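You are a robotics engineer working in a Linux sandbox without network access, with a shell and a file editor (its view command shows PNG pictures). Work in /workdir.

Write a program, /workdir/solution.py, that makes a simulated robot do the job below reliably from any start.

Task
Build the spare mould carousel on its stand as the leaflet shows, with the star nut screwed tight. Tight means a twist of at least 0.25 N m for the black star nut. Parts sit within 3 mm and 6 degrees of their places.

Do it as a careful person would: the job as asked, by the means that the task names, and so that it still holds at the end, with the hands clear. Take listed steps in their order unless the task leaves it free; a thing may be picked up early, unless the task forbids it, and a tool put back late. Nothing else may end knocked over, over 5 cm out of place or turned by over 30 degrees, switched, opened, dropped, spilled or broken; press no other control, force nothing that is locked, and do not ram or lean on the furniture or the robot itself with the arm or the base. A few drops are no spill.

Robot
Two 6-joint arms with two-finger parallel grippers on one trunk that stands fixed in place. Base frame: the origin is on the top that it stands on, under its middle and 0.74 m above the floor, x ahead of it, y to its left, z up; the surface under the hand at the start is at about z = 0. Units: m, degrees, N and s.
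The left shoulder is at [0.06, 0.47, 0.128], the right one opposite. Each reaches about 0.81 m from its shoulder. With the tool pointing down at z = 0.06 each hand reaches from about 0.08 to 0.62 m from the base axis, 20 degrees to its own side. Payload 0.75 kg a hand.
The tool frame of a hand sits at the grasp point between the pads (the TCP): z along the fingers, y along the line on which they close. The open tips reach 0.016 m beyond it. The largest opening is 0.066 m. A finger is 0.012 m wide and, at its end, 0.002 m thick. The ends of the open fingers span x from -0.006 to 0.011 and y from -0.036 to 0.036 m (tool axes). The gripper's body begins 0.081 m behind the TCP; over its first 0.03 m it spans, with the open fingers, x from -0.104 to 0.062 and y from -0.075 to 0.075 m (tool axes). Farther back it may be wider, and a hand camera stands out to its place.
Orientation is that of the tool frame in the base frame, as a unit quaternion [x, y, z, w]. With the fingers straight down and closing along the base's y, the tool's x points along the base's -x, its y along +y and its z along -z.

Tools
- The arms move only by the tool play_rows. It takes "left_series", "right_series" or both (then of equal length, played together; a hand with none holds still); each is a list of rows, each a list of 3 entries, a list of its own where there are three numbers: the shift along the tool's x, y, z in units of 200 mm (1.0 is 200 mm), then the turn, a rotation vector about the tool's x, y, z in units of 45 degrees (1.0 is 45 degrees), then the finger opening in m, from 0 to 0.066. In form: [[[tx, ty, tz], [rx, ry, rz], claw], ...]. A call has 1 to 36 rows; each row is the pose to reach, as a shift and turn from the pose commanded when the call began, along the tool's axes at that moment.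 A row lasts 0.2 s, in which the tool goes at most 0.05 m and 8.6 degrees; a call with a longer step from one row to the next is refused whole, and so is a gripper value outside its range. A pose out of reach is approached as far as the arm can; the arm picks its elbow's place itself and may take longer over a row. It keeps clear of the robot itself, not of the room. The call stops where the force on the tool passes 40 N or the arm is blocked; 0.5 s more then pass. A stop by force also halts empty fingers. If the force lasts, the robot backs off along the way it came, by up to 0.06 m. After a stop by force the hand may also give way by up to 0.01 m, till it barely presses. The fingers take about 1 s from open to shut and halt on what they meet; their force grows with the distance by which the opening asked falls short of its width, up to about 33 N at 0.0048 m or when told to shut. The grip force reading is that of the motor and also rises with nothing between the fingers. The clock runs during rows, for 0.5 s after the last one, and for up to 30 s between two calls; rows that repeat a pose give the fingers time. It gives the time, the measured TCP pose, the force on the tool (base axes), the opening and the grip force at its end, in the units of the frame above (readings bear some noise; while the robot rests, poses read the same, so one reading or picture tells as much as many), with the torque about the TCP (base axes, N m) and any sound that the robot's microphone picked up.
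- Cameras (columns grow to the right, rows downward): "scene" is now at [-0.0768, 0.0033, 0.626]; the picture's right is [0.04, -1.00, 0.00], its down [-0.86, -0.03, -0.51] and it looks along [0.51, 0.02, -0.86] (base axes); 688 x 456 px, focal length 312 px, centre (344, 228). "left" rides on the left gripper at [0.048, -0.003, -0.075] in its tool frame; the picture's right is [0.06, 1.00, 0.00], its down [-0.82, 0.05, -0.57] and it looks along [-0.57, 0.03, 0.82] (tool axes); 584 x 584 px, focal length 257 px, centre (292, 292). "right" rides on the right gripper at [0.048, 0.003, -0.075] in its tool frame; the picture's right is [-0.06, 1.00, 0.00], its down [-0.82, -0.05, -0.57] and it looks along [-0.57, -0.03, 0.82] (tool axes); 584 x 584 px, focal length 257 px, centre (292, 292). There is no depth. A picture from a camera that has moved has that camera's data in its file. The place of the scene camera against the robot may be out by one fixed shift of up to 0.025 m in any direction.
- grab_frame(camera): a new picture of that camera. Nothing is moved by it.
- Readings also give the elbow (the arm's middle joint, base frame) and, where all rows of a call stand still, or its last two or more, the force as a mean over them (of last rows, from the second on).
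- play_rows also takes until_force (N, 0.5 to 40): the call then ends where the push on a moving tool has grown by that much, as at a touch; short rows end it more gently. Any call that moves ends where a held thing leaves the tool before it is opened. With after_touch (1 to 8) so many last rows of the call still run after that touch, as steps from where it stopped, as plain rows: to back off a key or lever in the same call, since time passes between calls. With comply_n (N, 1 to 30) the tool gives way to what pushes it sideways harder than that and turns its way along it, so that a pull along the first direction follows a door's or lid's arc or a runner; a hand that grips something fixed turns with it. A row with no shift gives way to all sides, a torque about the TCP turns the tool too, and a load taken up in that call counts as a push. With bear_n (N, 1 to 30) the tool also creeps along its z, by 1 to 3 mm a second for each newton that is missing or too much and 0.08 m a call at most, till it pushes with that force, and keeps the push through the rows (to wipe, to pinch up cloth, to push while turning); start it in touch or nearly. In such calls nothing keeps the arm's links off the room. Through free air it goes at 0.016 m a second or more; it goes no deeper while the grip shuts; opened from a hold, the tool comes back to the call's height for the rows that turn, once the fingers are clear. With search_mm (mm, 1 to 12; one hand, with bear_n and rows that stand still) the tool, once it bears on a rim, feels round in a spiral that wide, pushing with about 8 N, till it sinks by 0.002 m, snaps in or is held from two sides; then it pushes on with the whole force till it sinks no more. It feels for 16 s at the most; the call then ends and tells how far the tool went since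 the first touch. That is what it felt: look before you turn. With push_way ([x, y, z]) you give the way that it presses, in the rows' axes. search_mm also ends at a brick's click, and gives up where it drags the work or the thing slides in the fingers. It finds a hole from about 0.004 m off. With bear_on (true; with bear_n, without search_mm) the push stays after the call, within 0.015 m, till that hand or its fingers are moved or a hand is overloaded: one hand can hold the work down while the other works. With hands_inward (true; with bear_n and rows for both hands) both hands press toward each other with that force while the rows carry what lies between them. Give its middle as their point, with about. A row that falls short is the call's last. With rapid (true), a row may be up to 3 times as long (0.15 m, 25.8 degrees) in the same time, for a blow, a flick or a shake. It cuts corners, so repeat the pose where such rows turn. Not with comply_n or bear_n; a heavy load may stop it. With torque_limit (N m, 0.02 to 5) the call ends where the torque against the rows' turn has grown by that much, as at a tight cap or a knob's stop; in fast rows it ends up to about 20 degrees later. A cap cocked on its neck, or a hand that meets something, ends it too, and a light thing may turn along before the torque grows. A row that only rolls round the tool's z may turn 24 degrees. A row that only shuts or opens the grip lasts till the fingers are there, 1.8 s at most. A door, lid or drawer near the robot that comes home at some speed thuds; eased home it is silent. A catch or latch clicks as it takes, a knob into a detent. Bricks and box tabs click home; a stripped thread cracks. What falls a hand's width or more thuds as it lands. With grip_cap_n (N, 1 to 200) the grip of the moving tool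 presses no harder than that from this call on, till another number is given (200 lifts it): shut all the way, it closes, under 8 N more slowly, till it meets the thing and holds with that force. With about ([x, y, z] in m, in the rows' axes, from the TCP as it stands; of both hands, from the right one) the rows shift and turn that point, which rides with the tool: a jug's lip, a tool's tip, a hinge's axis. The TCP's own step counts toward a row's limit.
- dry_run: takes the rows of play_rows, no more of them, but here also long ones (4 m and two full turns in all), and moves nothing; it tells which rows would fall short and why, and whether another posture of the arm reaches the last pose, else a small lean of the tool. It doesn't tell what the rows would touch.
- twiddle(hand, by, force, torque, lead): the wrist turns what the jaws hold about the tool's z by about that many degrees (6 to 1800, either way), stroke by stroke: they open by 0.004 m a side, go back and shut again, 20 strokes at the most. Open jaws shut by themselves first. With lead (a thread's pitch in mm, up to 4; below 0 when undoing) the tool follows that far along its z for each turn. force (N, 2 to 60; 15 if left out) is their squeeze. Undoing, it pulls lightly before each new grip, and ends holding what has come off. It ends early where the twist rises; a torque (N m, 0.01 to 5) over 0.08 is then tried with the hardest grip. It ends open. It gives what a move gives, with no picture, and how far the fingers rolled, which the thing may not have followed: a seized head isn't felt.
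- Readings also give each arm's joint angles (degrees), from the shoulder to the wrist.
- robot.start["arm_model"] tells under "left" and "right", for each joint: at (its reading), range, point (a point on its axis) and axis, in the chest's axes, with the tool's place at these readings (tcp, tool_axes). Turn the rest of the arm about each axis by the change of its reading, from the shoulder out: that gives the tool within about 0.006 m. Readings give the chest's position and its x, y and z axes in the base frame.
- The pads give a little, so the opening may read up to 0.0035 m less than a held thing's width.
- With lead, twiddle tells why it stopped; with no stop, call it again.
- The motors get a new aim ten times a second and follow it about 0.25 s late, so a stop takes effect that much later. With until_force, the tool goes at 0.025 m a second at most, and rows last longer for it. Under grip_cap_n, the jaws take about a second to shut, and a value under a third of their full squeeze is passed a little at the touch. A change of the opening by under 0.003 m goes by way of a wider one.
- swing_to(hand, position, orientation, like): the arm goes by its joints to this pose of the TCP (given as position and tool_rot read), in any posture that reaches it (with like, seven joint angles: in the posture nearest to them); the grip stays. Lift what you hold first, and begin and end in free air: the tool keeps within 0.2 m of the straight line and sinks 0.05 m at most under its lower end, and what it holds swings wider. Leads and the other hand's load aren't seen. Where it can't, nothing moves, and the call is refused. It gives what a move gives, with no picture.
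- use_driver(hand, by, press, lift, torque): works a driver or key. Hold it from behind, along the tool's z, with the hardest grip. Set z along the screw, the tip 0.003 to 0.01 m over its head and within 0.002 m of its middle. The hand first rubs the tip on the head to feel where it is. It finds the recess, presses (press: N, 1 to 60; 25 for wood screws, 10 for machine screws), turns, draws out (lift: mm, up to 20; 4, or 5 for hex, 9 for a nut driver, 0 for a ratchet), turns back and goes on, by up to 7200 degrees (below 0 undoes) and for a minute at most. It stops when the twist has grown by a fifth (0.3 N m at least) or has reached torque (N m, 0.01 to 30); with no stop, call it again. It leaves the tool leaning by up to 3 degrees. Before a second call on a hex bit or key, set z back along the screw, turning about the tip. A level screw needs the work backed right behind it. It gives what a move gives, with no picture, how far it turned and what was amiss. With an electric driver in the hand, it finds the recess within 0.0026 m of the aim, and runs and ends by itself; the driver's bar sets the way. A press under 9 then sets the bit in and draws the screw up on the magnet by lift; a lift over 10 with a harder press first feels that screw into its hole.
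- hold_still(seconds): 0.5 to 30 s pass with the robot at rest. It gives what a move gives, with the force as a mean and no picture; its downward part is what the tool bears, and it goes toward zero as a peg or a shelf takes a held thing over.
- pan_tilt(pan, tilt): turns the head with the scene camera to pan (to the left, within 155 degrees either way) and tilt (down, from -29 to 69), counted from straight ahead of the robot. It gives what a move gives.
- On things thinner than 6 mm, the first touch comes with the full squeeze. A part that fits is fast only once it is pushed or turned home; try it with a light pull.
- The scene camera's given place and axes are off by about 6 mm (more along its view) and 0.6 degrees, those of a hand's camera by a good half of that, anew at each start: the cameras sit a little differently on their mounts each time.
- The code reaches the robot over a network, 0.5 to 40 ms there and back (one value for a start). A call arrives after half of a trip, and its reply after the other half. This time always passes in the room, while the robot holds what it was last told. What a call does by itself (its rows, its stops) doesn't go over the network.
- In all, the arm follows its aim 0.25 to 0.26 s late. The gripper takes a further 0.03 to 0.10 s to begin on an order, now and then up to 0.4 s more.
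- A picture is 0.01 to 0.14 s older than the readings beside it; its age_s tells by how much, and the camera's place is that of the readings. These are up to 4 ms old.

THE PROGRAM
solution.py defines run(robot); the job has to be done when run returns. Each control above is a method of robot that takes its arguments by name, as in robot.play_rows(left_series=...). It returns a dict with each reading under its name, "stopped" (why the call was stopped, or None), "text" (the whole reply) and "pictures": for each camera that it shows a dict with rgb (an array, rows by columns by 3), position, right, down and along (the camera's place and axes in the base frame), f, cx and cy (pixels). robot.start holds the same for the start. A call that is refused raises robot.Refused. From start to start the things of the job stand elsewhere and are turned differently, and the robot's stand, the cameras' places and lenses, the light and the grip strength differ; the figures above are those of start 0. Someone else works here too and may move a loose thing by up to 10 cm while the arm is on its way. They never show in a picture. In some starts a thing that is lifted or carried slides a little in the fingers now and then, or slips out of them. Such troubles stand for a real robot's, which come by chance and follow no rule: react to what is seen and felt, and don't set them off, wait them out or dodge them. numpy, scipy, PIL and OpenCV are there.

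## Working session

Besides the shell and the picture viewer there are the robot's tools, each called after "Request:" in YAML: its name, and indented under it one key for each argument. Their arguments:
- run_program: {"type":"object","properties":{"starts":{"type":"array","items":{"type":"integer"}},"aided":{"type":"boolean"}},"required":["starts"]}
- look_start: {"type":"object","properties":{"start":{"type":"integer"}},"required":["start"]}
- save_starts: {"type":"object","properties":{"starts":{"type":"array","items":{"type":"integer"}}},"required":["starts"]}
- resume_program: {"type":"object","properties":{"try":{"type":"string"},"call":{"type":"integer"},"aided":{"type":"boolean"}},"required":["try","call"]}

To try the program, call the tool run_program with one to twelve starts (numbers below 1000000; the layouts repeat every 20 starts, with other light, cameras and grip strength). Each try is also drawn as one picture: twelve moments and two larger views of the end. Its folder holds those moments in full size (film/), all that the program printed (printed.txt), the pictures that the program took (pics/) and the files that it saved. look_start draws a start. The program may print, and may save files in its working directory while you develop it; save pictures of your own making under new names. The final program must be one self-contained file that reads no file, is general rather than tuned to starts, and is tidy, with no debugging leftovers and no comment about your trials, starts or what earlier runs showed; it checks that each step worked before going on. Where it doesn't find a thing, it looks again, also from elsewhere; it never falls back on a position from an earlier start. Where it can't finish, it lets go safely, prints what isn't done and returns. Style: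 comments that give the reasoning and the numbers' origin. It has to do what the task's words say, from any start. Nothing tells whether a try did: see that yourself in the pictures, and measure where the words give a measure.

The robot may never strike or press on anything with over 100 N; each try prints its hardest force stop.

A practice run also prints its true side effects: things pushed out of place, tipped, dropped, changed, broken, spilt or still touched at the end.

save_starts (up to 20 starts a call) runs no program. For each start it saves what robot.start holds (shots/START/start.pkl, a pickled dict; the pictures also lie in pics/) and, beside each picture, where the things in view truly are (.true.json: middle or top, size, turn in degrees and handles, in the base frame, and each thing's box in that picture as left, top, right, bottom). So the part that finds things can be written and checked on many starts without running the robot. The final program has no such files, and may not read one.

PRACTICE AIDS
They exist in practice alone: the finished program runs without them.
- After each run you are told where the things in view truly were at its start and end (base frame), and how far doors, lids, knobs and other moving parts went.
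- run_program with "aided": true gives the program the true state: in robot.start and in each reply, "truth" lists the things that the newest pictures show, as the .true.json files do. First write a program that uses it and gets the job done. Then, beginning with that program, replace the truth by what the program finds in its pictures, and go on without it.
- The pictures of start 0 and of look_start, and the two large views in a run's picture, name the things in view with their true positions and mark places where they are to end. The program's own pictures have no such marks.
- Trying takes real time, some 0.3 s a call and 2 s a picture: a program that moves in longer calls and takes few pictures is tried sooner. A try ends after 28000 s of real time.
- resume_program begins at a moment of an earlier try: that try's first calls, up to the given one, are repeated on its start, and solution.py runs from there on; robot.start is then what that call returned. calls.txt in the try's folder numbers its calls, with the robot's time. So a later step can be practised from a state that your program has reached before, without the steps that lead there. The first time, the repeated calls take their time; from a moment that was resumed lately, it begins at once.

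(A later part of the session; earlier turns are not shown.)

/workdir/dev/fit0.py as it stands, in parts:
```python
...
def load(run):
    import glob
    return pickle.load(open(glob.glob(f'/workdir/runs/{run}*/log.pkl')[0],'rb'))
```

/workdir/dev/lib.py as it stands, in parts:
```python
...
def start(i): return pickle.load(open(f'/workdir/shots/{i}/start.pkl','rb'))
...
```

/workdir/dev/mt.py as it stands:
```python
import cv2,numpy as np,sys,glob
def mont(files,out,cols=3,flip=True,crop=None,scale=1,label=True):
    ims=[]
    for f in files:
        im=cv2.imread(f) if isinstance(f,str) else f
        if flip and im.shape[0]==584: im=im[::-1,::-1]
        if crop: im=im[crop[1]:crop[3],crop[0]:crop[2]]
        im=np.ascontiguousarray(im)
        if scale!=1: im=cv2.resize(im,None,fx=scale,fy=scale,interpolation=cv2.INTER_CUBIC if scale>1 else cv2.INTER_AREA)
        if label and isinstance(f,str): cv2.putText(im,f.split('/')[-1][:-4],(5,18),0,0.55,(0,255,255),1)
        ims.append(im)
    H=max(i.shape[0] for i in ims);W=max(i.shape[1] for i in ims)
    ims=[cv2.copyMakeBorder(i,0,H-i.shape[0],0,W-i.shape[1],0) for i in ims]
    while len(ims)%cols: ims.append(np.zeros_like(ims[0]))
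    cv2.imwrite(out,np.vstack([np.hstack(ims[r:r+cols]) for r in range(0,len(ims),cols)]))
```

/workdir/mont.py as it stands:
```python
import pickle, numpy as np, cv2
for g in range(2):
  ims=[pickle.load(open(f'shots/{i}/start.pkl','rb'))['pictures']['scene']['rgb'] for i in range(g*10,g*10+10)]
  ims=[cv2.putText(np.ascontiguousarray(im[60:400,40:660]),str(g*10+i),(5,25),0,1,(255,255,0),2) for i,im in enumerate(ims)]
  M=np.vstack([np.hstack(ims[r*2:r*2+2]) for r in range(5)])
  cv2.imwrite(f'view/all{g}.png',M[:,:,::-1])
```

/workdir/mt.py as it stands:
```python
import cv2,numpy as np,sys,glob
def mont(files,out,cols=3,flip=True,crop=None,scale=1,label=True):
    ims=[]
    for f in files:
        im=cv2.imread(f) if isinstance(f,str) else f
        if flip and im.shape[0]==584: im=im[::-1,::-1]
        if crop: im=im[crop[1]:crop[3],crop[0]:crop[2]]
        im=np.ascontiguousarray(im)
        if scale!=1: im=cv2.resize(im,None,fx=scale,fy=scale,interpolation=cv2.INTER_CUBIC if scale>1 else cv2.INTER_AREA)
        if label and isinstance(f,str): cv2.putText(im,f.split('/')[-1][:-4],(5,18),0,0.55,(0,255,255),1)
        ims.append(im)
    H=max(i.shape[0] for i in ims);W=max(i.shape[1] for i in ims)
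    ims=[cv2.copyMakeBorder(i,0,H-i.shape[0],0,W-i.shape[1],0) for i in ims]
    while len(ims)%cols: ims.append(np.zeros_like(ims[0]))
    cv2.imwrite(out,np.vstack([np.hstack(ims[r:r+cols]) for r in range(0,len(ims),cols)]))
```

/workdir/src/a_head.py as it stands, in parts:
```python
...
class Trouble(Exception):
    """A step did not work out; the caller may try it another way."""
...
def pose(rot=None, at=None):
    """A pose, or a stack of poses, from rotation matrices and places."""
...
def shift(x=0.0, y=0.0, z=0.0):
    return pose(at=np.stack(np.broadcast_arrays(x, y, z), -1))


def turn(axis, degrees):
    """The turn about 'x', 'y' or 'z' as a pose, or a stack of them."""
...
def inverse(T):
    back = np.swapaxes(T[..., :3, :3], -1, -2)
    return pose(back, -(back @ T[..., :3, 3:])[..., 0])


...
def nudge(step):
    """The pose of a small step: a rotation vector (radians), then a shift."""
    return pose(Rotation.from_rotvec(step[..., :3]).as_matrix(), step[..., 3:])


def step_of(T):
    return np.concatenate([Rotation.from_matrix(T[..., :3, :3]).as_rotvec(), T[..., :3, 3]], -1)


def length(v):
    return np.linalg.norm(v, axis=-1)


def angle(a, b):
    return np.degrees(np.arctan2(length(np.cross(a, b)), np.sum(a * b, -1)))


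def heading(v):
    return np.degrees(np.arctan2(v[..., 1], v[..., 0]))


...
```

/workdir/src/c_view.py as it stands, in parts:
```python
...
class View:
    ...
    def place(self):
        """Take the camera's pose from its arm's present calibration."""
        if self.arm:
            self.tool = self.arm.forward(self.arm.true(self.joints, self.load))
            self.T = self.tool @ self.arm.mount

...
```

```bash
cd /workdir; cat dev/t9.py; cat dev/t7.py; cat dev/t8.py; cat dev/t6.py; cat solution.py; ls runs/*; ls runs/004_start0/pics
```

```text
from kin import *
from mt import mont
from scipy.optimize import least_squares
fi=pickle.load(open('fi.pkl','rb')); V=[]
for v in fi:
    if v.w>0.01: v.g=(0,v.h); V.append(v)
for i in range(1,20):
    s=pickle.load(open(f'../shots/{i}/start.pkl','rb'))
    for h in ('left','right'):
        v=View(s['pictures'][h]); v.h=h; v.w=0.066; v.X=inv(tool(s,h))@v.T; v.g=(i,h); V.append(v)
NOM={h:pose(Rot.from_matrix([v.X[:3,:3] for v in V if v.h==h]).mean().as_matrix(),np.mean([v.X[:3,3] for v in V if v.h==h],0)) for h in ('left','right')}
for h in NOM: print(h,NOM[h][:3,3],Rot.from_matrix(NOM[h][:3,:3]).as_rotvec(degrees=True),NOM[h][:3,:3].T)
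# corners A,B (tip), C (far inner edge), D (near outer edge)
M=np.array([[6,0.5,16],[-2,0,16],[-26,4,-43],[14,16,-12]],float)
LN=[(0,1,np.linspace(.25,.75,4)),(1,2,np.linspace(.05,.85,24)),(0,3,np.linspace(.08,.9,20))]
def pts(M,w):
    P=[];D=[];S=[]
    for sg in (1,-1):
        Q=(M*1e-3+[0,w/2,0])*[1,sg,1]
        for k,(a,b,t) in enumerate(LN): P.append(Q[a]+t[:,None]*(Q[b]-Q[a])); D.append(np.tile(Q[b]-Q[a],(len(t),1))); S.append(np.full(len(t),sg*(-1 if k==2 else 1)))
    return np.vstack(P),np.vstack(D),np.concatenate(S)
def proj(v,X,M):
    P,D,S=pts(M,v.w); T=inv(X); uv=v.px(ap(T,P)); t=v.px(ap(T,P+1e-3*D))-uv; t/=np.linalg.norm(t,axis=1,keepdims=True); return uv,t[:,::-1]*[1,-1]*S[:,None]
def search(v,X,M,L):
    uv,n=proj(v,X,M); s=np.arange(-L-1,L+1.01,.5); g=(uv[:,None]+s[None,:,None]*n[:,None]).astype(np.float32)
    p=cv2.remap(v.im.mean(2),g[...,0],g[...,1],cv2.INTER_CUBIC,borderMode=cv2.BORDER_REPLICATE); G=(p[:,2:]-p[:,:-2])*SG; s=s[1:-1]
    dark=np.stack([np.roll(p,k*SG,1) for k in (5,6,7)]).mean(0)[:,1:-1]<48
    sc=np.minimum(G,10)*dark+G*.01; sc=np.where((G[:,1:-1]>=G[:,:-2])&(G[:,1:-1]>G[:,2:]),sc[:,1:-1]*np.exp(-(s[1:-1]/L)**2),0); j=sc.argmax(1)+1;i=np.arange(len(j))
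    a,b,c=G[i,j-1],G[i,j],G[i,j+1]; off=s[j]+np.clip(0.25*(a-c)/np.minimum(a-2*b+c,-1e-6),-.5,.5)
    return uv+off[:,None]*n,n,np.clip(b/8,0,1)
v=V[0]; uv,n=proj(v,NOM[v.h],M); print(uv[:4],n[:4])
SG=1 if n[0,0]<0 else -1
G=sorted({v.g for v in V}); x=np.zeros(12+6*len(G))
def cam(x,v):
    d=x[12+6*G.index(v.g):][:6]; X=NOM[v.h].copy(); X[:3,3]+=d[3:]*1e-3; X[:3,:3]=rv(np.radians(d[:3]))@X[:3,:3]; return X
import scipy.sparse as sp
for L in (40,30,20,12,8,5,4):
    E=[search(v,cam(x,v),M+x[:12].reshape(4,3),L) for v in V]
    def f(x):
        Mx=M+x[:12].reshape(4,3)
        r=[((proj(v,cam(x,v),Mx)[0]-e[0])*e[1]).sum(1)*e[2] for v,e in zip(V,E)]; r=np.concatenate(r); c=0.15*L; r=np.sign(r)*c*np.sqrt(np.log1p((r/c)**2))
        return np.r_[r,(x[12:].reshape(-1,6)/[.25,.25,.25,2.5,2.5,2.5]).ravel(),x[:12]/np.array([5,2,1.,5,2,1.,5,5,.3,5,5,.3])]
    S=sp.lil_matrix((len(f(x)),len(x)),dtype=int); N=len(E[0][0]); S[:N*len(V),:12]=1
    for k,v in enumerate(V): j=12+6*G.index(v.g); S[k*N:(k+1)*N,j:j+6]=1
    S[N*len(V):,:]=1
    S[N*len(V):,:]=np.roll(np.eye(len(x)),12,1)
    s=least_squares(f,x,jac_sparsity=S,max_nfev=12); x=s.x; print(L,np.median(abs(s.fun)))
print(M+x[:12].reshape(4,3)); C=x[12:].reshape(-1,6); print(C.mean(0),C.std(0),abs(C).max(0)); print(C[:2])
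out=[]
for v in (V[0],V[2],V[4],V[9],V[15],V[22]):
    im=v.rgb[:,:,::-1].copy()
    for u in proj(v,cam(x,v),M+x[:12].reshape(4,3))[0]: cv2.circle(im,tuple((u*16).astype(int)),14,(255,0,255),-1,cv2.LINE_AA,4)
    out.append(im)
mont(out,'../view/a.png',crop=(40,60,560,380))
from kin import *
from mt import mont
log=load('006'); out=[]; fi=[]
for tag,r in log:
    if tag=='swing': last=r; continue
    h=list(r['pictures'])[0]; v=View(r['pictures'][h])
    if h!='scene':
        v.w=last[h+'_width']; v.h=h; v.X=inv(tool(last,h))@v.T; fi.append(v); continue
    T=inv(v.T)@tool(last,'right'); Ct=inv(T)[:3,3]
    k=0 if abs(Ct[1])>abs(Ct[0]) else 1
    # rectified on the tool plane through the axis
    zs=np.arange(0.03,-0.22,-0.0004); us=np.arange(-0.125,0.125,0.0004); Z,U=np.meshgrid(zs,us); P=np.zeros(Z.shape+(3,)); P[...,2]=Z; P[...,k]=U
    uv=v.px(ap(T,P)).astype(np.float32); im=cv2.remap(v.rgb[:,:,::-1],uv[...,0],uv[...,1],cv2.INTER_CUBIC); im=(255*(im/255.)**0.5).astype(np.uint8)
    for z in np.arange(0.02,-0.22,-0.02): x=int((0.03-z)/0.0004); cv2.line(im,(x,0),(x,8),(0,255,255)); cv2.putText(im,'%d'%round(z*1e3),(x-12,22),0,.4,(0,255,255))
    for u in np.arange(-0.12,0.121,0.02):
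        y=int((u+0.125)/0.0004); cv2.putText(im,'%d'%round(u*1e3),(2,y+4),0,.4,(0,255,255))
        for z in np.arange(0.02,-0.22,-0.02): cv2.circle(im,(int((0.03-z)/0.0004),y),1,(255,0,255),-1)
    print(k,Ct); out.append(im)
mont(out,'../view/a.png',cols=2,flip=False)
pickle.dump(fi,open('fi.pkl','wb'))
mont([(255*(v.rgb[:,:,::-1]/255.)**0.55).astype(np.uint8) for v in [fi[i] for i in (5,7,9)]],'../view/b.png',crop=(0,0,584,380))
import pickle,json,numpy as np,cv2
from mt import mont
cols={'mould':(0,200,255),'ejector':(0,100,255),'ring':(0,0,255),'bell':(255,0,0),'nut':(255,255,255),'plate':(160,160,160),'leaflet':(255,0,255),'table':(0,200,0)}
A=np.zeros((800,800,3),np.uint8);B=A.copy()
for i in range(20):
  s=pickle.load(open(f'../shots/{i}/start.pkl','rb')); line=[]
  for c in ('scene','left','right'):
    im=cv2.GaussianBlur(s['pictures'][c]['rgb'].astype(np.float32),(0,0),0.8); lg=np.log(im+4)
    g=lg[...,1]-np.maximum(lg[...,0],lg[...,2]); m=(g>0.07)&(im[...,1]>30); ref=np.median(lg[m],0); line.append((np.exp(ref)-4).round().astype(int).tolist())
    n=lg-ref; u=n[...,0]-n[...,1]; v=n[...,2]-n[...,1]; l=n[...,1]
    def put(mask,k,N=25):
        y,x=np.nonzero(mask)
        if len(y)==0: return
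        for j in np.random.randint(len(y),size=N):
            p=(y[j],x[j]); cv2.circle(A,(int(300+u[p]*400),int(400-v[p]*330)),1,cols[k],-1); cv2.circle(B,(int(400+l[p]*200),int(400-v[p]*330)),1,cols[k],-1)
    put(m,'table',60)
    ng=cv2.erode((np.hypot(u,v)>0.12).astype(np.uint8),np.ones((3,3)))>0
    for t in json.load(open(f'../shots/{i}/pics/000_{c}.true.json'))['things']:
        k=t['name'].split()[-1]
        if k in cols and 'box' in t:
            x0,y0,x1,y1=t['box']; M=np.zeros_like(m); M[y0:y1,x0:x1]=1; put(M&ng&((l>-0.7)|(k=='nut')),k,8 if k in('mould','ejector') else 25)
  if i<10: print(i,line)
for x in np.arange(-0.5,1.3,0.25): cv2.putText(A,'%.2f'%x,(int(300+x*400)-15,790),0,.4,(255,255,255))
for x in np.arange(-1.5,2,0.5): cv2.putText(B,'%.1f'%x,(int(400+x*200)-10,790),0,.4,(255,255,255))
for y in np.arange(-1,1.3,0.25):
    for I in (A,B): cv2.putText(I,'%.2f'%y,(2,int(400-y*330)+4),0,.4,(255,255,255))
cv2.imwrite('../view/a.png',np.hstack([A,B]))
from kin import *
st=pickle.load(open('../shots/0/start.pkl','rb')); ch=Chain(st,'left')
np.set_printoptions(precision=2)
log=load('005'); prev=None; rows=[]
for tag,r,p,R in log:
    if tag=='pic': continue
    q0=jo(r,'left'); qc,_=ik(ch,pose(R,p),q0); qm,J=ik(ch,tool(r,'left'),q0)
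    tau=J.T@np.r_[r['left_wrist_force'],r['left_torque']]; g=grav(ch,qm)
    rows.append((qm-qc,tau,g,qm-(prev if prev is not None else qm)))
    if tag=='swing' or len(rows)<20: print(tag[:14].ljust(14),'dq',np.round(rows[-1][3],1)[:3],'defl',qm-qc,'tau',tau,'g',g[1:5])
    prev=qm
d,t,g,dq=map(np.array,zip(*rows))
for j in range(6):
    A=np.c_[t[:,j],g[:,j],np.ones(len(t))]; x=np.linalg.lstsq(A,d[:,j],rcond=None)[0]; print(j,x,(A@x-d[:,j]).std())
import numpy as np, pickle
from scipy.spatial.transform import Rotation as Rot
def down(yaw=0, pitch=0, roll=0):
    return (Rot.from_euler('z', yaw, degrees=True)*Rot.from_euler('y', -pitch, degrees=True)*Rot.from_euler('x', roll, degrees=True)*Rot.from_quat([0,1,0,0]))
def run(robot):
    log=[]
    def go(h,p,R):
        try:
            r=robot.swing_to(hand=h, position=list(p), orientation=list(R.as_quat())); log.append(('swing',r)); print(h,r[h+'_position'],r[h+'_joint angles'])
        except robot.Refused as e:
            print('refused',p,e)
    def pic(c): log.append(('pic',robot.grab_frame(camera=c)))
    def grip(h,w):
        r=robot.play_rows(**{h+'_series':[[[0,0,0],[0,0,0],w]]*3}); log.append(('swing',r)); print(r[h+'_width'],r[h+'_grasp_force'])
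    for h,s in (('left',1),('right',-1)):
        go(h,[0.45,0.04 if s>0 else -0.02,0.2],down(-20*s,10))
        for w in (0.066,0.05,0.033,0.015,0.0): grip(h,w); pic(h)
        grip(h,0.066)
        go(h,[0.3,0.35*s,0.3],down(0))
    if robot.start['left_position'][0]>0.332:
        c=robot.start['pictures']['scene']
        p=c['position']+c['along']*0.34-c['right']*0.05
        z=-c['right']; x=-c['along']; R0=Rot.from_matrix(np.stack([x,np.cross(z,x),z],1))
        for a in (0,90,180,-90):
            go('right',p,R0*Rot.from_euler('z',a,degrees=True)); pic('scene')
    pickle.dump(log,open('log.pkl','wb'))
runs/002_start1:
pics

runs/003_start0:
calls.txt
film
film.png
log.pkl
pics
printed.txt
solution.py

runs/004_start0:
calls.txt
film
film.png
log.pkl
pics
printed.txt
solution.py

runs/005_start0:
calls.txt
film
film.png
log.pkl
pics
printed.txt
solution.py

runs/006_start0:
calls.txt
film
film.png
log.pkl
pics
printed.txt
solution.py
000_left.json
000_left.png
000_right.json
000_right.png
000_scene.json
000_scene.png
003_right.json
003_right.png
005_right.json
005_right.png
008_right.json
008_right.png
012_left.json
012_left.png
015_left.json
015_left.png
017_left.json
017_left.png
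020_left.json
020_left.png
022_left.json
022_left.png
025_left.json
025_left.png
028_left.json
028_left.png
030_left.json
030_left.png
033_left.json
033_left.png
036_left.json
036_left.png
038_left.json
038_left.png
041_left.json
041_left.png
043_left.json
043_left.png
045_left.json
045_left.png
047_left.json
047_left.png
049_left.json
049_left.png
053_left.json
053_left.png
057_right.json
057_right.png
060_right.json
060_right.png
062_right.json
062_right.png
064_right.json
064_right.png
066_right.json
066_right.png
070_right.json
070_right.png
072_right.json
072_right.png
074_right.json
074_right.png
```

View /workdir/start0/pics/000_scene.png

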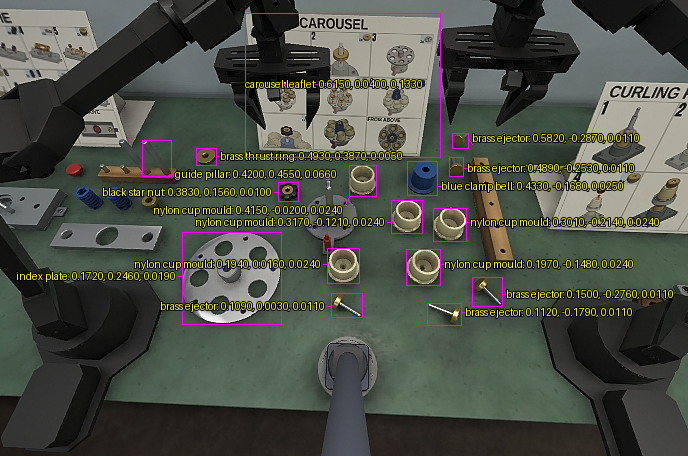

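```bash
cd /workdir/dev; python3 -c "
from mt import mont
import glob
f=sorted(glob.glob('../runs/004_start0/pics/0*.png'))[3:]
f=[f[i] for i in (1,3,5,7,9,11,13,16,19,21,23,25)]
mont(f,'../view/a.png',cols=4,scale=0.62)
"; cat ../runs/004_start0/solution.py
```

```text
import numpy as np, pickle
from scipy.spatial.transform import Rotation as Rot

def down(yaw=0, pitch=0):
    return (Rot.from_euler('z', yaw, degrees=True)*Rot.from_euler('y', -pitch, degrees=True)*Rot.from_quat([0,1,0,0]))

def run(robot):
    log=[]
    last={}
    def show(tag, r):
        log.append((tag, r))
    def go(h,p,R):
        try:
            r=robot.swing_to(hand=h, position=list(p), orientation=list(R.as_quat()))
            show('swing',r)
            print('swing',h,np.round(p,3),r[h+'_position'],r['stopped'])
        except robot.Refused as e:
            print('refused',p,e)
    def pic(c):
        r=robot.grab_frame(camera=c); show('pic',r); print('pic',len(log),r.keys())
    go('left',[0.25,0.40,0.30],down(0))
    # leaflet panels
    for y in (-0.10,0.04,0.18):
        h='right' if y<0.0 else 'left'
        if y==0.04: go('right',[0.25,-0.35,0.30],down(0))
        for x,z in ((0.55,0.215),(0.525,0.14),(0.495,0.075)):
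            if y==0.04 and z<0.1: x,z=0.50,0.11
            go(h,[x,y,z],down(0,45))
            pic(h)
        go(h,[0.45,y,0.25],down(0,45))
    # plate
    go('left',[0.20,0.246,0.16],down(0,-20)); pic('left')
    go('left',[0.19,0.246,0.10],down(0,-30)); pic('left')
    go('left',[0.172,0.33,0.10],down(-90,20)); pic('left')
    go('left',[0.25,0.33,0.20],down(-45,20))
    # stand from the left
    go('left',[0.31,0.14,0.12],down(-90,30)); pic('left')
    go('left',[0.31,0.12,0.10],down(-80,55)); pic('left')
    go('left',[0.31,0.10,0.20],down(-60,0)); pic('left')
    go('left',[0.30,0.04,0.18],down(-60,-25)); pic('left')
    go('left',[0.383,0.156,0.12],down(-60,0)); pic('left')
    go('left',[0.383,0.156,0.05],down(-60,0)); pic('left')
    go('left',[0.383,0.17,0.06],down(-60,30)); pic('left')
    go('left',[0.4,0.3,0.2],down(-20,0))
    go('left',[0.493,0.387,0.05],down(-20,0)); pic('left')
    go('left',[0.4,0.3,0.2],down(-20,0))
    go('left',[0.25,0.40,0.30],down(0))
    go('right',[0.197,-0.148,0.12],down(60,0)); pic('right')
    go('right',[0.197,-0.148,0.08],down(60,-25)); pic('right')
    go('right',[0.17,-0.20,0.09],down(60,40)); pic('right')
    go('right',[0.112,-0.179,0.10],down(60,0)); pic('right')
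    go('right',[0.112,-0.179,0.055],down(60,0)); pic('right')
    go('right',[0.3,-0.2,0.2],down(60,0))
    go('right',[0.433,-0.168,0.09],down(40,0)); pic('right')
    go('right',[0.40,-0.19,0.10],down(40,35)); pic('right')
    go('right',[0.36,-0.30,0.15],down(0,0)); pic('right')
    pickle.dump(log,open('log.pkl','wb'))
```

View /workdir/view/a.png

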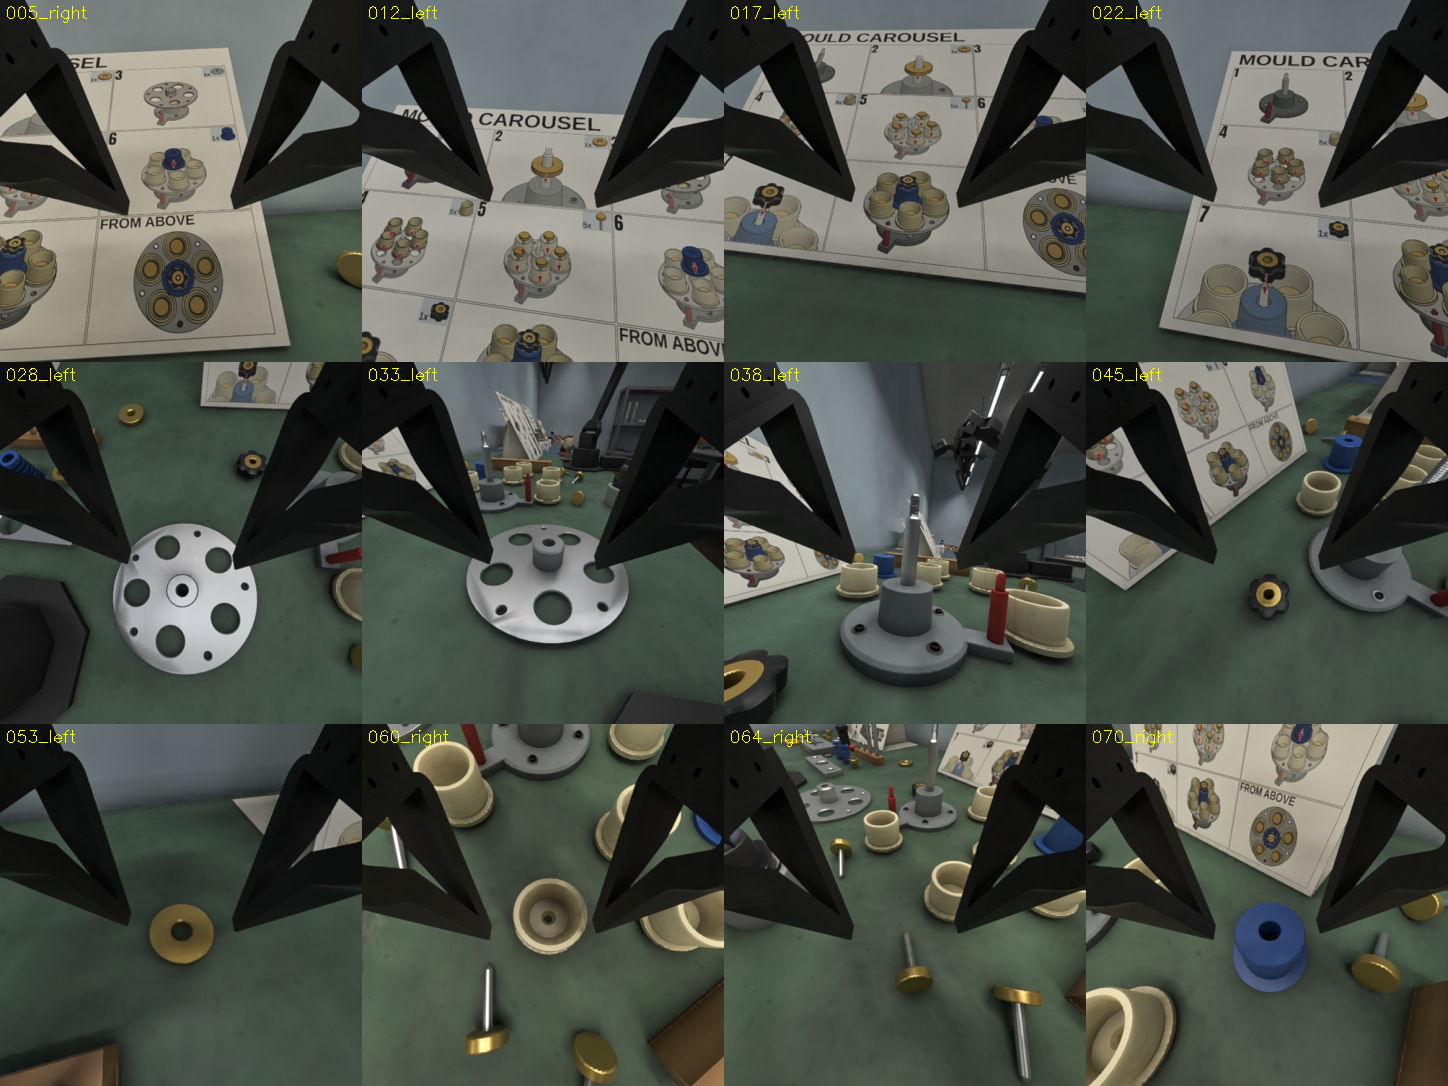

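```bash
cd /workdir; rm -f mont.py mt.py; python3 - <<'E'
import pickle,numpy as np
s=pickle.load(open('shots/3/start.pkl','rb'))
print({k:v for k,v in s.items() if k not in('pictures','text','arm_model')})
print(s['arm_model']['left']['point'],s['arm_model']['left']['range'])
print({k:v for k,v in s['pictures']['left'].items() if k!='rgb'})
E
cat > src/d_arm.py <<'E'


# ---------------------------------------------------------------------------------------------------------------------
# The arms
# ---------------------------------------------------------------------------------------------------------------------

OPEN = 0.066
# The hand cameras' nominal mounts in the tool frame: a rotation vector (degrees) and a place.
MOUNTS = {'left': ((-28.06, -26.44, 83.58), (0.048, -0.0027, -0.0744)),
          'right': ((-26.84, -28.55, 90.19), (0.0476, 0.0029, -0.0743))}


class Slipped(Trouble):
    """The part is no longer between the fingers."""


class Arm:
    """One arm. There are three sets of joint angles: the commanded, the read and the true ones.

    The read ones trail the command by the servo's sag and by friction, which follow() makes up for. The true ones
    differ from the read ones by fixed offsets and by the links' flex, which the calibration finds.
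    """
    UPPER, FORE, HAND = (0.06, 0, 0.3), 0.3, 0.1997  # the links, from robot.start['arm_model']
    # Degrees of sag for each N m of the arm's own weight and of a load, and half the width of the band of friction.
    SAG, LOAD_SAG = np.array([0, 0.17, 0.12, 0.76, 0.8, 0]), np.array([0, 0.216, 0.25, 1.55, 0.73, 0])
    FRICTION = np.array([0.15, 0.53, 0.58, 0.15, 0.3, 0.15])

    def __init__(self, robot, name):
        self.robot, self.name, self.side = robot, name, 1 if name == 'right' else -1
        model = robot.start['arm_model'][name]
        self.shoulder = np.add(model['point'][1], robot.start['chest position'])
        self.low, self.high = np.delete(model['range'], 2, 0).T  # the third of the seven readings is no joint
        self.offsets, self.flex = np.zeros(6), np.zeros(6)
        self.mount = pose(Rotation.from_rotvec(MOUNTS[name][0], degrees=True).as_matrix(), MOUNTS[name][1])
        self.fix = pose()  # what the last picture showed to be amiss in the calibration, here and now
        self.load, self.claw = 0.0, OPEN
        self.command = None
        self.bias, self.friction = np.zeros(6), self.FRICTION.copy()
        self.doubt = np.tile(np.diag([0.3, 0.1]) ** 2, (6, 1, 1))
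        self.note(robot.start)

    # -- kinematics

    def links(self, q):
        upper = pose(at=self.shoulder) @ turn('z', self.side * q[..., 0]) @ turn('y', q[..., 1])
        elbow = upper @ shift(*self.UPPER) @ turn('y', q[..., 2] - 90)
        wrist = elbow @ turn('x', self.side * q[..., 3]) @ shift(self.FORE) @ turn('y', q[..., 4])
        return upper, elbow, wrist, wrist @ turn('x', self.side * q[..., 5]) @ shift(self.HAND) @ turn('y', 90)

    def forward(self, q):
        return self.links(q)[3]

    def backward(self, T):
        """The joint angles for a tool pose, with the elbow up and the wrist bent forward; nan out of reach."""
        wrist = T[..., :3, 3] - self.HAND * T[..., :3, 2] - self.shoulder
        far, upper = length(wrist), length(self.UPPER)
        with np.errstate(invalid='ignore'):
            at_shoulder = np.degrees(np.arccos((upper ** 2 + far ** 2 - self.FORE ** 2) / (2 * upper * far)))
            at_elbow = np.degrees(np.arccos((upper ** 2 + self.FORE ** 2 - far ** 2) / (2 * upper * self.FORE)))
        crank = angle(np.array(self.UPPER), UP)
        waist, lean, bend = heading(wrist), angle(wrist, UP) - at_shoulder - crank, 180 - at_elbow + crank
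        M = inverse(turn('z', waist) @ turn('y', lean + bend - 90)) @ T @ turn('y', -90)
        rest = np.degrees([np.arctan2(M[..., 1, 0], -M[..., 2, 0]), np.arccos(np.clip(M[..., 0, 0], -1, 1)),
                           np.arctan2(M[..., 0, 1], M[..., 0, 2])])
        return np.stack([self.side * waist, lean, bend, self.side * rest[0], rest[1], self.side * rest[2]], -1)

    def torques(self, q):
        """The joints' torques (N m) from the arm's own weight, and from 1 kg in the hand."""
        upper, elbow, wrist, tool = self.links(q)
        axes = np.stack([upper[..., :3, 1] * 0, upper[..., :3, 1], elbow[..., :3, 1], self.side * elbow[..., :3, 0],
                         wrist[..., :3, 1], self.side * tool[..., :3, 2]], -2)
        pivots = np.stack([T[..., :3, 3] for T in (upper, upper, elbow, wrist, wrist, wrist)], -2)

        def weight(T, *point):
            return (axes * np.cross((T @ shift(*point))[..., None, :3, 3] - pivots, -9.81 * UP)).sum(-1)

        # Masses (kg) that fit the measured sag; each loads only the joints before it.
        own = (0.8 * weight(upper, 0.03, 0, 0.15) * (np.arange(6) < 2) + 0.75 * weight(elbow, 0.15) * (np.arange(6) < 3)
               + 0.9 * weight(tool, -0.015, 0, -0.11))
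        return own, weight(tool, 0, 0, 0.02)

    def true(self, read, load):
        own, each = self.torques(read)
        return read + self.offsets + self.flex * (own + each * np.asarray(load)[..., None])

    def reading(self, true):
        return 2 * true - self.offsets - self.true(true - self.offsets, self.load)

    def sag(self, read):
        own, each = self.torques(read)
        return self.SAG * own + self.LOAD_SAG * each * self.load + self.bias

    def joints_for(self, T):
        return self.reading(self.backward(inverse(self.fix) @ T))

    def tool_at(self, read):
        return self.fix @ self.forward(self.true(read, self.load))

    @property
    def tool(self):
        return self.tool_at(self.read)

    def strain(self, q):
        """How awkward each posture is; inf where the arm cannot take it."""
        with np.errstate(invalid='ignore'):
            spare = np.minimum(q - self.low, self.high - q).min(-1)
            # Near full stretch and with a straight wrist, small moves of the tool take large ones of the joints.
            spare = np.minimum(spare, np.minimum(q[..., 2] - 30, q[..., 4] - 12))
            return np.where(spare > 3, 4 / np.maximum(spare, 1) + (q[..., 3] / 120) ** 2 + (q[..., 5] / 250) ** 2, np.inf)

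    # -- motion

    def note(self, reply):
        read = pose(Rotation.from_quat(reply[self.name + '_tool_rot']).as_matrix(), reply[self.name + '_position'])
        self.read = self.backward(read)  # finer than the joints' own readings
        self.opening = reply[self.name + '_width']
        return reply

    def take_command(self):
        """Rows count from the commanded pose. After a stop or a skill that is unknown, so it is set anew."""
        command = self.read - self.sag(self.read)
        T = self.forward(command)
        self.note(self.robot.swing_to(hand=self.name, position=T[:3, 3].tolist(), like=np.insert(command, 2, 0).tolist(),
                                      orientation=Rotation.from_matrix(T[:3, :3]).as_quat().tolist()))
        self.command = command

    def play(self, commands, **options):
        """Send joint commands as rows, in as many calls as it takes."""
        while len(commands):
            steps = step_of(inverse(self.forward(self.command)) @ self.forward(commands[:36]))
            steps = steps[:np.argmax(np.r_[length(steps[:, :3]) > np.radians(120), True])]
            rows = [[(s[3:] / 0.2).tolist(), (np.degrees(s[:3]) / 45).tolist(), self.claw] for s in steps]
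            reply = self.note(self.robot.play_rows(**{self.name + '_series': rows}, **options))
            if reply['stopped']:
                self.command = None
                raise Trouble(f"the {self.name} arm stopped: {reply['stopped']}")
            self.command, commands = commands[len(rows) - 1], commands[len(rows):]
        return reply

    def follow(self, way, speed=0.16, learn=True):
        """Go through these joint angles (closely spaced, as they are to read) at this speed in m/s."""
        if self.command is None:
            self.take_command()
        way = np.vstack([self.read, way])
        steps = step_of(inverse(self.forward(way[:-1])) @ self.forward(way[1:]))
        # A row lasts 0.2 s. 6 degrees a row leaves room for the lead below the limit of 8.6.
        rows = np.r_[0, np.cumsum(np.maximum(length(steps[:, 3:]) / (0.2 * speed), np.degrees(length(steps[:, :3])) / 6))]
        count = int(rows[-1]) + 1
        shares = np.linspace(0, 1, count + 1) if count < 3 else np.r_[0, (np.arange(count + 1) + 0.5) / (count + 1), 1]
        q = np.stack([np.interp(shares * rows[-1], rows, column) for column in way.T], 1)
        # Each joint is led by its friction the way it has to go. The lead is kept till the joint has caught up and
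        # then taken off, or the joint would creep on.
        sense = np.clip(np.diff(q, axis=0) / 0.02, -1, 1)
        level = q[1:] - self.sag(q[1:])
        led = level + self.friction * sense
        reply = self.play(np.vstack([led, led[-1], led[-1], led[-1], level[-1]]))
        if learn:
            self.learn(self.read - q[-1], sense[-1], abs(q[-1] - q[0]))
        return reply

    def learn(self, miss, sense, travel):
        """A Kalman step on each joint's sag and friction. The sag is less sure after a long way."""
        self.doubt[:, 0, 0] += min(0.15, 0.02 + 0.005 * travel.max()) ** 2
        for j in np.flatnonzero((abs(sense) == 1) & (travel + miss * sense > 0.05)):
            h = np.array([1, -sense[j]])
            gain = self.doubt[j] @ h / (h @ self.doubt[j] @ h + 0.04 ** 2)
            self.bias[j] += gain[0] * miss[j]
            self.friction[j] += gain[1] * miss[j]
            self.doubt[j] -= np.outer(gain, h @ self.doubt[j])

    def line(self, start, goal):
        """The joint angles along a straight way of the tool."""
        step = step_of(inverse(start) @ goal)
        count = 2 + int(max(length(step[3:]) / 0.01, length(step[:3]) / 0.07))
        return self.joints_for(start @ nudge(np.linspace(0, 1, count)[1:, None] * step))

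    def grip(self, claw):
        if self.command is None:
            self.take_command()
        self.claw = float(claw)
        return self.play(np.tile(self.command, (3, 1)))
E
cat > build.py <<'E'
import glob,sys
files=sorted(glob.glob('/workdir/src/[a-x]_*.py'))
text=''.join(open(f).read() for f in files)
for extra in sys.argv[1:]: text+='\n\n'+open('/workdir/dev/'+extra).read()
open('/workdir/solution.py','w').write(text)
compile(text,'solution.py','exec')
print(len(text.splitlines()),'lines')
E
cat > dev/x1.py <<'E'
import pickle
def down(yaw=0,pitch=0): return turn('z',yaw)@turn('y',180-pitch)
def run(robot):
    np.set_printoptions(precision=2,suppress=True,linewidth=200)
    rng=np.random.default_rng(int(robot.start['left_position'][0]*1e4)); log=[]
    L,R=Arm(robot,'left'),Arm(robot,'right')
    def go(a,T,joint=False,speed=0.16,tag=''):
        q=a.joints_for(T); q0=a.read.copy(); b,f=a.bias.copy(),a.friction.copy()
        r=a.follow(np.linspace(a.read,q,30)[1:] if joint else a.line(a.tool,T),speed)
        print(a.name[0],tag,'err mm',(a.tool[:3,3]-T[:3,3])*1e3,'dq',a.read-q,'t',r['time_s'])
        log.append(dict(n=a.name,tag=tag,q0=q0,q=q,read=a.read.copy(),bias=b,fr=f,tq=a.torques(q)[0],cmd=a.command.copy()))
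    for a in (L,R): go(a,shift(.25,-.42*a.side,.3)@down(),True)
    for a in (L,R):
        for k in range(7):
            while 1:
                T=shift(rng.uniform(.15,.42),-a.side*rng.uniform(0,.3),rng.uniform(.2,.25))@down(a.side*rng.uniform(0,90),rng.uniform(0,35))
                if np.isfinite(a.strain(a.joints_for(T))): break
            go(a,T,True,tag='far')
            go(a,T,tag='fix'); go(a,T,tag='fix')
            T=shift(*rng.normal(0,.002,3))@T; go(a,T,tag='near'); go(a,T,tag='fix')
            T=shift(z=-.025)@T; go(a,T,speed=.04,tag='down')
            if k==0:
                r=a.note(robot.hold_still(seconds=5)); print('creep',(a.tool[:3,3]-T[:3,3])*1e3)
                c=a.command.copy(); a.take_command(); print('sync',(a.tool[:3,3]-T[:3,3])*1e3,a.command-c)
        print(a.bias,a.friction)
        go(a,shift(.25,-.42*a.side,.3)@down(),True)
    pickle.dump(log,open('log.pkl','wb'))
E
python3 build.py x1.py; cd dev; python3 -c "
from lib import *
class R: start=start(3)
for n in ('left','right'):
    a=Arm(R,n); print(a.read,R.start[n+'_joint angles'],a.low,a.high,a.torques(a.read),a.tool[:3,3],R.start[n+'_position'])
"
```

```text
{'stopped': None, 'time_s': 0.0, 'left_position': [0.3972, 0.4709, 0.3041], 'left_tool_rot': [-0.001, 1.0, 0.0, -0.007], 'left_wrist_force': [-0.2, 0.3, -0.2], 'left_torque': [0.01, 0.02, -0.02], 'left_width': 0.066, 'left_grasp_force': 0.0, 'left_joint angles': [-0.2, -1.9, 0.0, 77.6, 0.0, 105.2, -0.2], 'left_elbow': [0.1102, 0.4712, 0.4297], 'right_position': [0.2811, -0.2148, 0.3117], 'right_tool_rot': [-0.003, 1.0, -0.004, -0.004], 'right_wrist_force': [-0.1, 0.2, -0.2], 'right_torque': [0.01, -0.05, 0.04], 'right_width': 0.0659, 'right_grasp_force': 0.0, 'right_joint angles': [49.1, -1.6, 0.0, 75.8, 0.1, 106.5, 48.8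], 'right_elbow': [0.0967, -0.4308, 0.4288], 'chest position': [-0.0, 0.0001, 0.1279], 'chest axes': [[1.0, 0.0004, 0.0], [-0.0004, 1.0, 0.0], [0.0, 0.0, 1.0]], 'head pan, tilt': [4.1, 67.6]}
[[0.06, 0.47, -0.048], [0.06, 0.47, 0.0], [0.06, 0.47, 0.0], [0.1096, 0.4701, 0.3018], [0.3034, 0.4707, 0.3512], [0.4003, 0.471, 0.3758], [0.3987, 0.4709, 0.2711]] [[-175.0, 175.0], [-104.0, 70.0], [0.0, 0.0], [2.0, 178.0], [-175.0, 175.0], [-105.0, 126.0], [-175.0, 175.0]]
{'position': array([0.3513, 0.469 , 0.379 ]), 'right': array([-0.0618,  0.998 ,  0.    ]), 'down': array([0.825 , 0.051 , 0.5629]), 'along': array([ 0.5618,  0.0348, -0.8265]), 'f': 257.2, 'cx': 292.0, 'cy': 292.0, 'age_s': 0.114}
700 lines
[ -0.1353  -2.0465  77.7801  -0.0011 105.0685  -0.021 ] [-0.2, -1.9, 0.0, 77.6, 0.0, 105.2, -0.2] [-175. -104.    2. -175. -105. -175.] [175.  70. 178. 175. 126. 175.] (array([ 0.    ,  4.7484,  3.7579, -0.    ,  0.1213, -0.    ]), array([ 0.    ,  3.3052,  2.8221,  0.    , -0.0302,  0.    ])) [0.3972 0.4709 0.3041] [0.3972, 0.4709, 0.3041]
[ 49.0579  -1.672   75.8362   0.0458 106.4825  48.7269] [49.1, -1.6, 0.0, 75.8, 0.1, 106.5, 48.8] [-175. -104.    2. -175. -105. -175.] [175.  70. 178. 175. 126. 175.] (array([ 0.    ,  4.7184,  3.6884,  0.0952,  0.0784, -0.0011]), array([ 0.    ,  3.3095,  2.807 , -0.0016, -0.0243,  0.    ])) [ 0.2811 -0.2148  0.3117] [0.2811, -0.2148, 0.3117]
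```

Request:
run_program:
  starts: [0,1]

```text
start 0: the program ran to its end; ended at 199 s after 94 calls; force stops 0; side effects: none; picture: runs/007_start0/film.png
truly, at the start (base frame, m): brass thrust ring middle [0.493, 0.387, 0.005], turned -124.0 degrees; index plate middle [0.172, 0.246, 0.019], turned 10.0 degrees; nylon cup mould middle [0.415, -0.02, 0.024], turned -173.0 degrees; brass ejector middle [0.109, 0.003, 0.011], turned 154.0 degrees; nylon cup mould middle [0.197, -0.148, 0.024], turned -14.0 degrees; brass ejector middle [0.582, -0.287, 0.011], turned -127.0 degrees; nylon cup mould middle [0.317, -0.121, 0.024], turned -175.0 degrees; brass ejector middle [0.112, -0.179, 0.011], turned -26.0 degrees; nylon cup mould middle [0.301, -0.214, 0.024], turned 164.0 degrees; brass ejector middle [0.489, -0.253, 0.011], turned -92.0 degrees; nylon cup mould middle [0.194, 0.016, 0.024], turned 98.0 degrees; brass ejector middle [0.15, -0.276, 0.011], turned 138.0 degrees; blue clamp bell middle [0.433, -0.168, 0.025], turned 120.0 degrees; black star nut middle [0.383, 0.156, 0.01], turned -58.0 degrees; carousel leaflet middle [0.615, 0.04, 0.133], turned -91.0 degrees; guide pillar middle [0.42, 0.455, 0.066], turned -90.0 degrees
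truly, at the end (base frame, m): brass thrust ring middle [0.493, 0.387, 0.005], turned -124.0 degrees; index plate middle [0.172, 0.246, 0.019], turned 10.0 degrees; nylon cup mould middle [0.415, -0.02, 0.024], turned -173.0 degrees; brass ejector middle [0.109, 0.003, 0.011], turned 154.0 degrees; nylon cup mould middle [0.197, -0.148, 0.024], turned -14.0 degrees; brass ejector middle [0.582, -0.287, 0.011], turned -127.0 degrees; nylon cup mould middle [0.317, -0.121, 0.024], turned -175.0 degrees; brass ejector middle [0.112, -0.179, 0.011], turned -26.0 degrees; nylon cup mould middle [0.301, -0.214, 0.024], turned 164.0 degrees; brass ejector middle [0.489, -0.253, 0.011], turned -92.0 degrees; nylon cup mould middle [0.194, 0.016, 0.024], turned 98.0 degrees; brass ejector middle [0.15, -0.276, 0.011], turned 138.0 degrees; blue clamp bell middle [0.433, -0.168, 0.025], turned 120.0 degrees; black star nut middle [0.383, 0.156, 0.01], turned -58.0 degrees; guide pillar middle [0.42, 0.455, 0.066], turned -90.0 degrees; guide pillar middle [0.42, 0.505, 0.066], turned -90.0 degrees
] dq [ 0.07 -0.06  0.13  0.05 -0.17  0.2 ] t 141.3
r fix err mm [ 0.23 -1.07  0.13] dq [-0.01 -0.13  0.08 -0.32  0.02  0.21] t 142.9
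r near err mm [-0.96 -0.65 -0.66] dq [-0.09 -0.06  0.16  0.27  0.19  0.02] t 144.4
r fix err mm [-0.46  0.05 -0.16] dq [-0.02 -0.09  0.19  0.23 -0.16  0.04] t 146.1
r down err mm [-1.06 -0.45 -0.76] dq [-0.09 -0.01  0.12  0.34  0.24 -0.28] t 148.6
r far err mm [ 1.43 -0.6   1.94] dq [ 0.08 -0.23 -0.14 -0.55 -0.02 -0.01] t 152.7
r fix err mm [ 0.23  0.1  -1.56] dq [-0.08  0.4  -0.06  0.06  0.22  0.08] t 154.3
r fix err mm [-0.47 -0.5  -0.06] dq [ 0.13 -0.    0.01 -0.11  0.19  0.39] t 155.8
r near err mm [-0.2  -0.76  0.28] dq [ 0.02 -0.19  0.11 -0.08  0.01  0.17] t 157.3
r fix err mm [ 0.   -0.46 -0.12] dq [-0.02 -0.02  0.04 -0.04  0.07  0.14] t 158.8
r down err mm [ 0.4   0.64 -0.42] dq [-0.1   0.19 -0.08  0.12 -0.06  0.05] t 161.4
r far err mm [ 0.28 -0.17  1.3 ] dq [-0.05 -0.09 -0.14  0.    0.05  0.16] t 164.6
r fix err mm [-0.12 -0.67 -0.8 ] dq [-0.08  0.1   0.03 -0.01  0.17  0.03] t 166.1
r fix err mm [0.28 0.03 0.7 ] dq [-0.12 -0.01 -0.11  0.16  0.04 -0.16] t 167.6
r near err mm [-0.94  0.06 -0.74] dq [ 0.11  0.06  0.06 -0.01  0.17  0.07] t 169.1
r fix err mm [-0.24 -0.14  0.76] dq [-0.05 -0.26  0.15  0.1  -0.21  0.01] t 170.7
r down err mm [-1.04 -0.74 -1.94] dq [ 0.02 -0.02  0.38 -0.02 -0.07  0.23] t 173.2
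r far err mm [-0.49  0.19  1.57] dq [ 0.08 -0.07 -0.22 -0.02  0.27  0.03] t 176.3
r fix err mm [-0.09 -2.41 -1.13] dq [-0.39 -0.06  0.27  0.16  0.07  0.04] t 177.8
r fix err mm [ 0.11 -0.01  0.17] dq [ 0.05  0.04 -0.08 -0.12  0.08  0.03] t 179.3
r near err mm [ 0.45  0.71 -0.82] dq [-0.05  0.23 -0.13  0.2   0.03 -0.08] t 180.8
r fix err mm [ 0.65  0.21 -0.52] dq [ 0.01  0.22 -0.17 -0.07  0.09  0.1 ] t 182.4
r down err mm [ 0.05 -0.19  0.38] dq [-0.02 -0.03 -0.04 -0.01  0.05 -0.05] t 184.9
r far err mm [1.11 0.24 0.12] dq [-0.11 -0.03  0.05  0.02 -0.35 -0.13] t 187.2
r fix err mm [0.31 0.74 0.32] dq [ 0.01 -0.   -0.03  0.05 -0.19  0.1 ] t 188.7
r fix err mm [-0.29 -0.06 -0.08] dq [ 0.03  0.01 -0.01 -0.    0.09  0.11] t 190.3
r near err mm [-0.18  1.31  0.12] dq [ 0.14  0.01 -0.01  0.03 -0.21  0.23] t 191.9
r fix err mm [-0.18  1.11  0.22] dq [ 0.11 -0.02 -0.    0.05 -0.2   0.08] t 193.4
r down err mm [-0.08  0.11 -0.18] dq [ 0.05  0.01  0.03 -0.06 -0.03  0.04] t 195.9
[-0.11 -0.11  0.02 -0.06 -0.16  0.06] [ 0.12  0.53  0.41  0.03 -0.   -0.02]
r  err mm [-0.7  0.5 -0.3] dq [ 0.34 -0.17  0.17 -0.15 -0.09  0.18] t 199.2

start 1: the program ran to its end; ended at 197 s after 94 calls; force stops 0; side effects: none; picture: runs/007_start1/film.png
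truly, at the start (base frame, m): brass thrust ring middle [0.588, 0.39, 0.005], turned 96.0 degrees; index plate middle [0.18, 0.209, 0.019], turned 112.0 degrees; nylon cup mould middle [0.462, -0.157, 0.024], turned -124.0 degrees; brass ejector middle [0.317, -0.026, 0.016], turned -2.0 degrees; nylon cup mould middle [0.492, -0.38, 0.024], turned 151.0 degrees; brass ejector middle [0.167, -0.29, 0.011], turned -163.0 degrees; nylon cup mould middle [0.102, 0.02, 0.024], turned -14.0 degrees; brass ejector middle [0.253, -0.099, 0.011], turned -165.0 degrees; nylon cup mould middle [0.143, -0.143, 0.024], turned -160.0 degrees; brass ejector middle [0.296, -0.37, 0.011], turned 10.0 degrees; nylon cup mould middle [0.273, -0.214, 0.024], turned -156.0 degrees; brass ejector middle [0.38, -0.034, 0.011], turned 28.0 degrees; blue clamp bell middle [0.556, -0.27, 0.025], turned -24.0 degrees; black star nut middle [0.426, 0.155, 0.01], turned 28.0 degrees; carousel leaflet middle [0.622, 0.054, 0.133], turned -90.0 degrees; guide pillar middle [0.42, 0.455, 0.066], turned -90.0 degrees
truly, at the end (base frame, m): brass thrust ring middle [0.588, 0.39, 0.005], turned 96.0 degrees; index plate middle [0.18, 0.209, 0.019], turned 112.0 degrees; nylon cup mould middle [0.462, -0.157, 0.024], turned -124.0 degrees; brass ejector middle [0.317, -0.026, 0.016], turned -2.0 degrees; nylon cup mould middle [0.492, -0.38, 0.024], turned 151.0 degrees; brass ejector middle [0.167, -0.29, 0.011], turned -163.0 degrees; nylon cup mould middle [0.102, 0.02, 0.024], turned -14.0 degrees; brass ejector middle [0.253, -0.099, 0.011], turned -165.0 degrees; nylon cup mould middle [0.143, -0.143, 0.024], turned -160.0 degrees; brass ejector middle [0.296, -0.37, 0.011], turned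 10.0 degrees; nylon cup mould middle [0.273, -0.214, 0.024], turned -156.0 degrees; brass ejector middle [0.38, -0.034, 0.011], turned 28.0 degrees; blue clamp bell middle [0.556, -0.27, 0.025], turned -24.0 degrees; black star nut middle [0.426, 0.155, 0.01], turned 28.0 degrees; guide pillar middle [0.42, 0.455, 0.066], turned -90.0 degrees; guide pillar middle [0.42, 0.505, 0.066], turned -90.0 degrees
[0.45 1.16 0.49] dq [ 0.05 -0.01  0.   -0.14 -0.35  0.38] t 138.7
r fix err mm [ 0.15 -0.14  0.39] dq [ 0.06 -0.01 -0.02 -0.19  0.06 -0.05] t 140.2
r near err mm [-0.27  0.91 -1.76] dq [ 0.23  0.27  0.04 -0.34 -0.03  0.01] t 141.7
r fix err mm [1.23 0.11 0.24] dq [-0.04  0.06 -0.04 -0.26 -0.13  0.15] t 143.2
r down err mm [0.73 0.21 0.64] dq [-0.03 -0.1   0.08 -0.17 -0.29  0.19] t 145.8
r far err mm [-0.52  0.58  0.19] dq [ 0.14  0.22 -0.28 -0.03  0.32  0.04] t 148.5
r fix err mm [0.58 0.08 0.09] dq [-0.09  0.05 -0.07  0.    0.01 -0.3 ] t 150.1
r fix err mm [ 0.18 -0.62 -0.21] dq [-0.07 -0.1   0.15  0.   -0.06 -0.27] t 151.6
r near err mm [ 0.12 -0.55 -0.36] dq [-0.08  0.02  0.05  0.04  0.09 -0.18] t 153.1
r fix err mm [0.52 0.45 0.04] dq [-0.18  0.03 -0.04  0.21 -0.12  0.28] t 154.7
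r down err mm [ 0.02 -0.75 -1.36] dq [-0.11 -0.04  0.31  0.1  -0.21 -0.1 ] t 157.2
r far err mm [-0.17 -1.    1.85] dq [-0.04 -0.24 -0.03  0.06  0.16 -0.14] t 160.1
r fix err mm [-0.67 -0.4   0.05] dq [-0.02 -0.17  0.21  0.21 -0.13 -0.06] t 161.7
r fix err mm [-0.37 -0.1   0.25] dq [ 0.03 -0.1   0.1   0.03 -0.09 -0.04] t 163.2
r near err mm [-0.13  0.3  -0.38] dq [ 0.06  0.05  0.02 -0.08 -0.05  0.16] t 164.7
r fix err mm [0.87 0.5  0.12] dq [-0.15  0.04 -0.04  0.14 -0.18 -0.07] t 166.3
r down err mm [ 0.77 -0.6   0.02] dq [-0.12  0.11 -0.19  0.02  0.34  0.35] t 168.8
r far err mm [ 1.68  0.77 -1.14] dq [ 0.01  0.27 -0.11  0.02 -0.28  0.  ] t 172.5
r fix err mm [-0.42  0.17 -0.74] dq [ 0.09  0.    0.11 -0.1  -0.03  0.06] t 174.1
r fix err mm [-0.22 -0.23 -0.44] dq [-0.05 -0.04  0.15  0.08 -0.05 -0.02] t 175.6
r near err mm [-1.01 -0.37  0.26] dq [ 0.02 -0.22  0.22 -0.04 -0.02  0.09] t 177.2
r fix err mm [-0.91 -0.77  0.46] dq [-0.01 -0.17  0.09 -0.1   0.15  0.19] t 178.7
r down err mm [-0.11 -0.57 -0.14] dq [ 0.   -0.12  0.15 -0.15 -0.13  0.23] t 181.2
r far err mm [1.53 1.33 0.36] dq [ 0.03  0.41 -0.46  0.08  0.11 -0.29] t 184.0
r fix err mm [-0.57 -0.07  0.26] dq [ 0.01 -0.15  0.12  0.05 -0.06 -0.07] t 185.5
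r fix err mm [-0.57  0.23 -0.24] dq [ 0.05 -0.09  0.15  0.07 -0.1   0.47] t 187.1
r near err mm [-0.49 -0.21 -1.37] dq [ 0.05  0.07  0.12 -0.09  0.06 -0.11] t 188.6
r fix err mm [-0.19 -0.31  0.43] dq [ 0.1  -0.22  0.16 -0.23 -0.23  0.27] t 190.1
r down err mm [ 1.51  0.19 -0.27] dq [ 0.04  0.19 -0.13 -0.24 -0.21  0.28] t 192.7
[ 0.06  0.04 -0.24 -0.1  -0.27  0.33] [0.08 0.52 0.35 0.06 0.11 0.1 ]
r  err mm [-2.5 -0.6 -0.2] dq [-0.1  -0.49  0.37  0.12  0.09 -0.07] t 196.8
```

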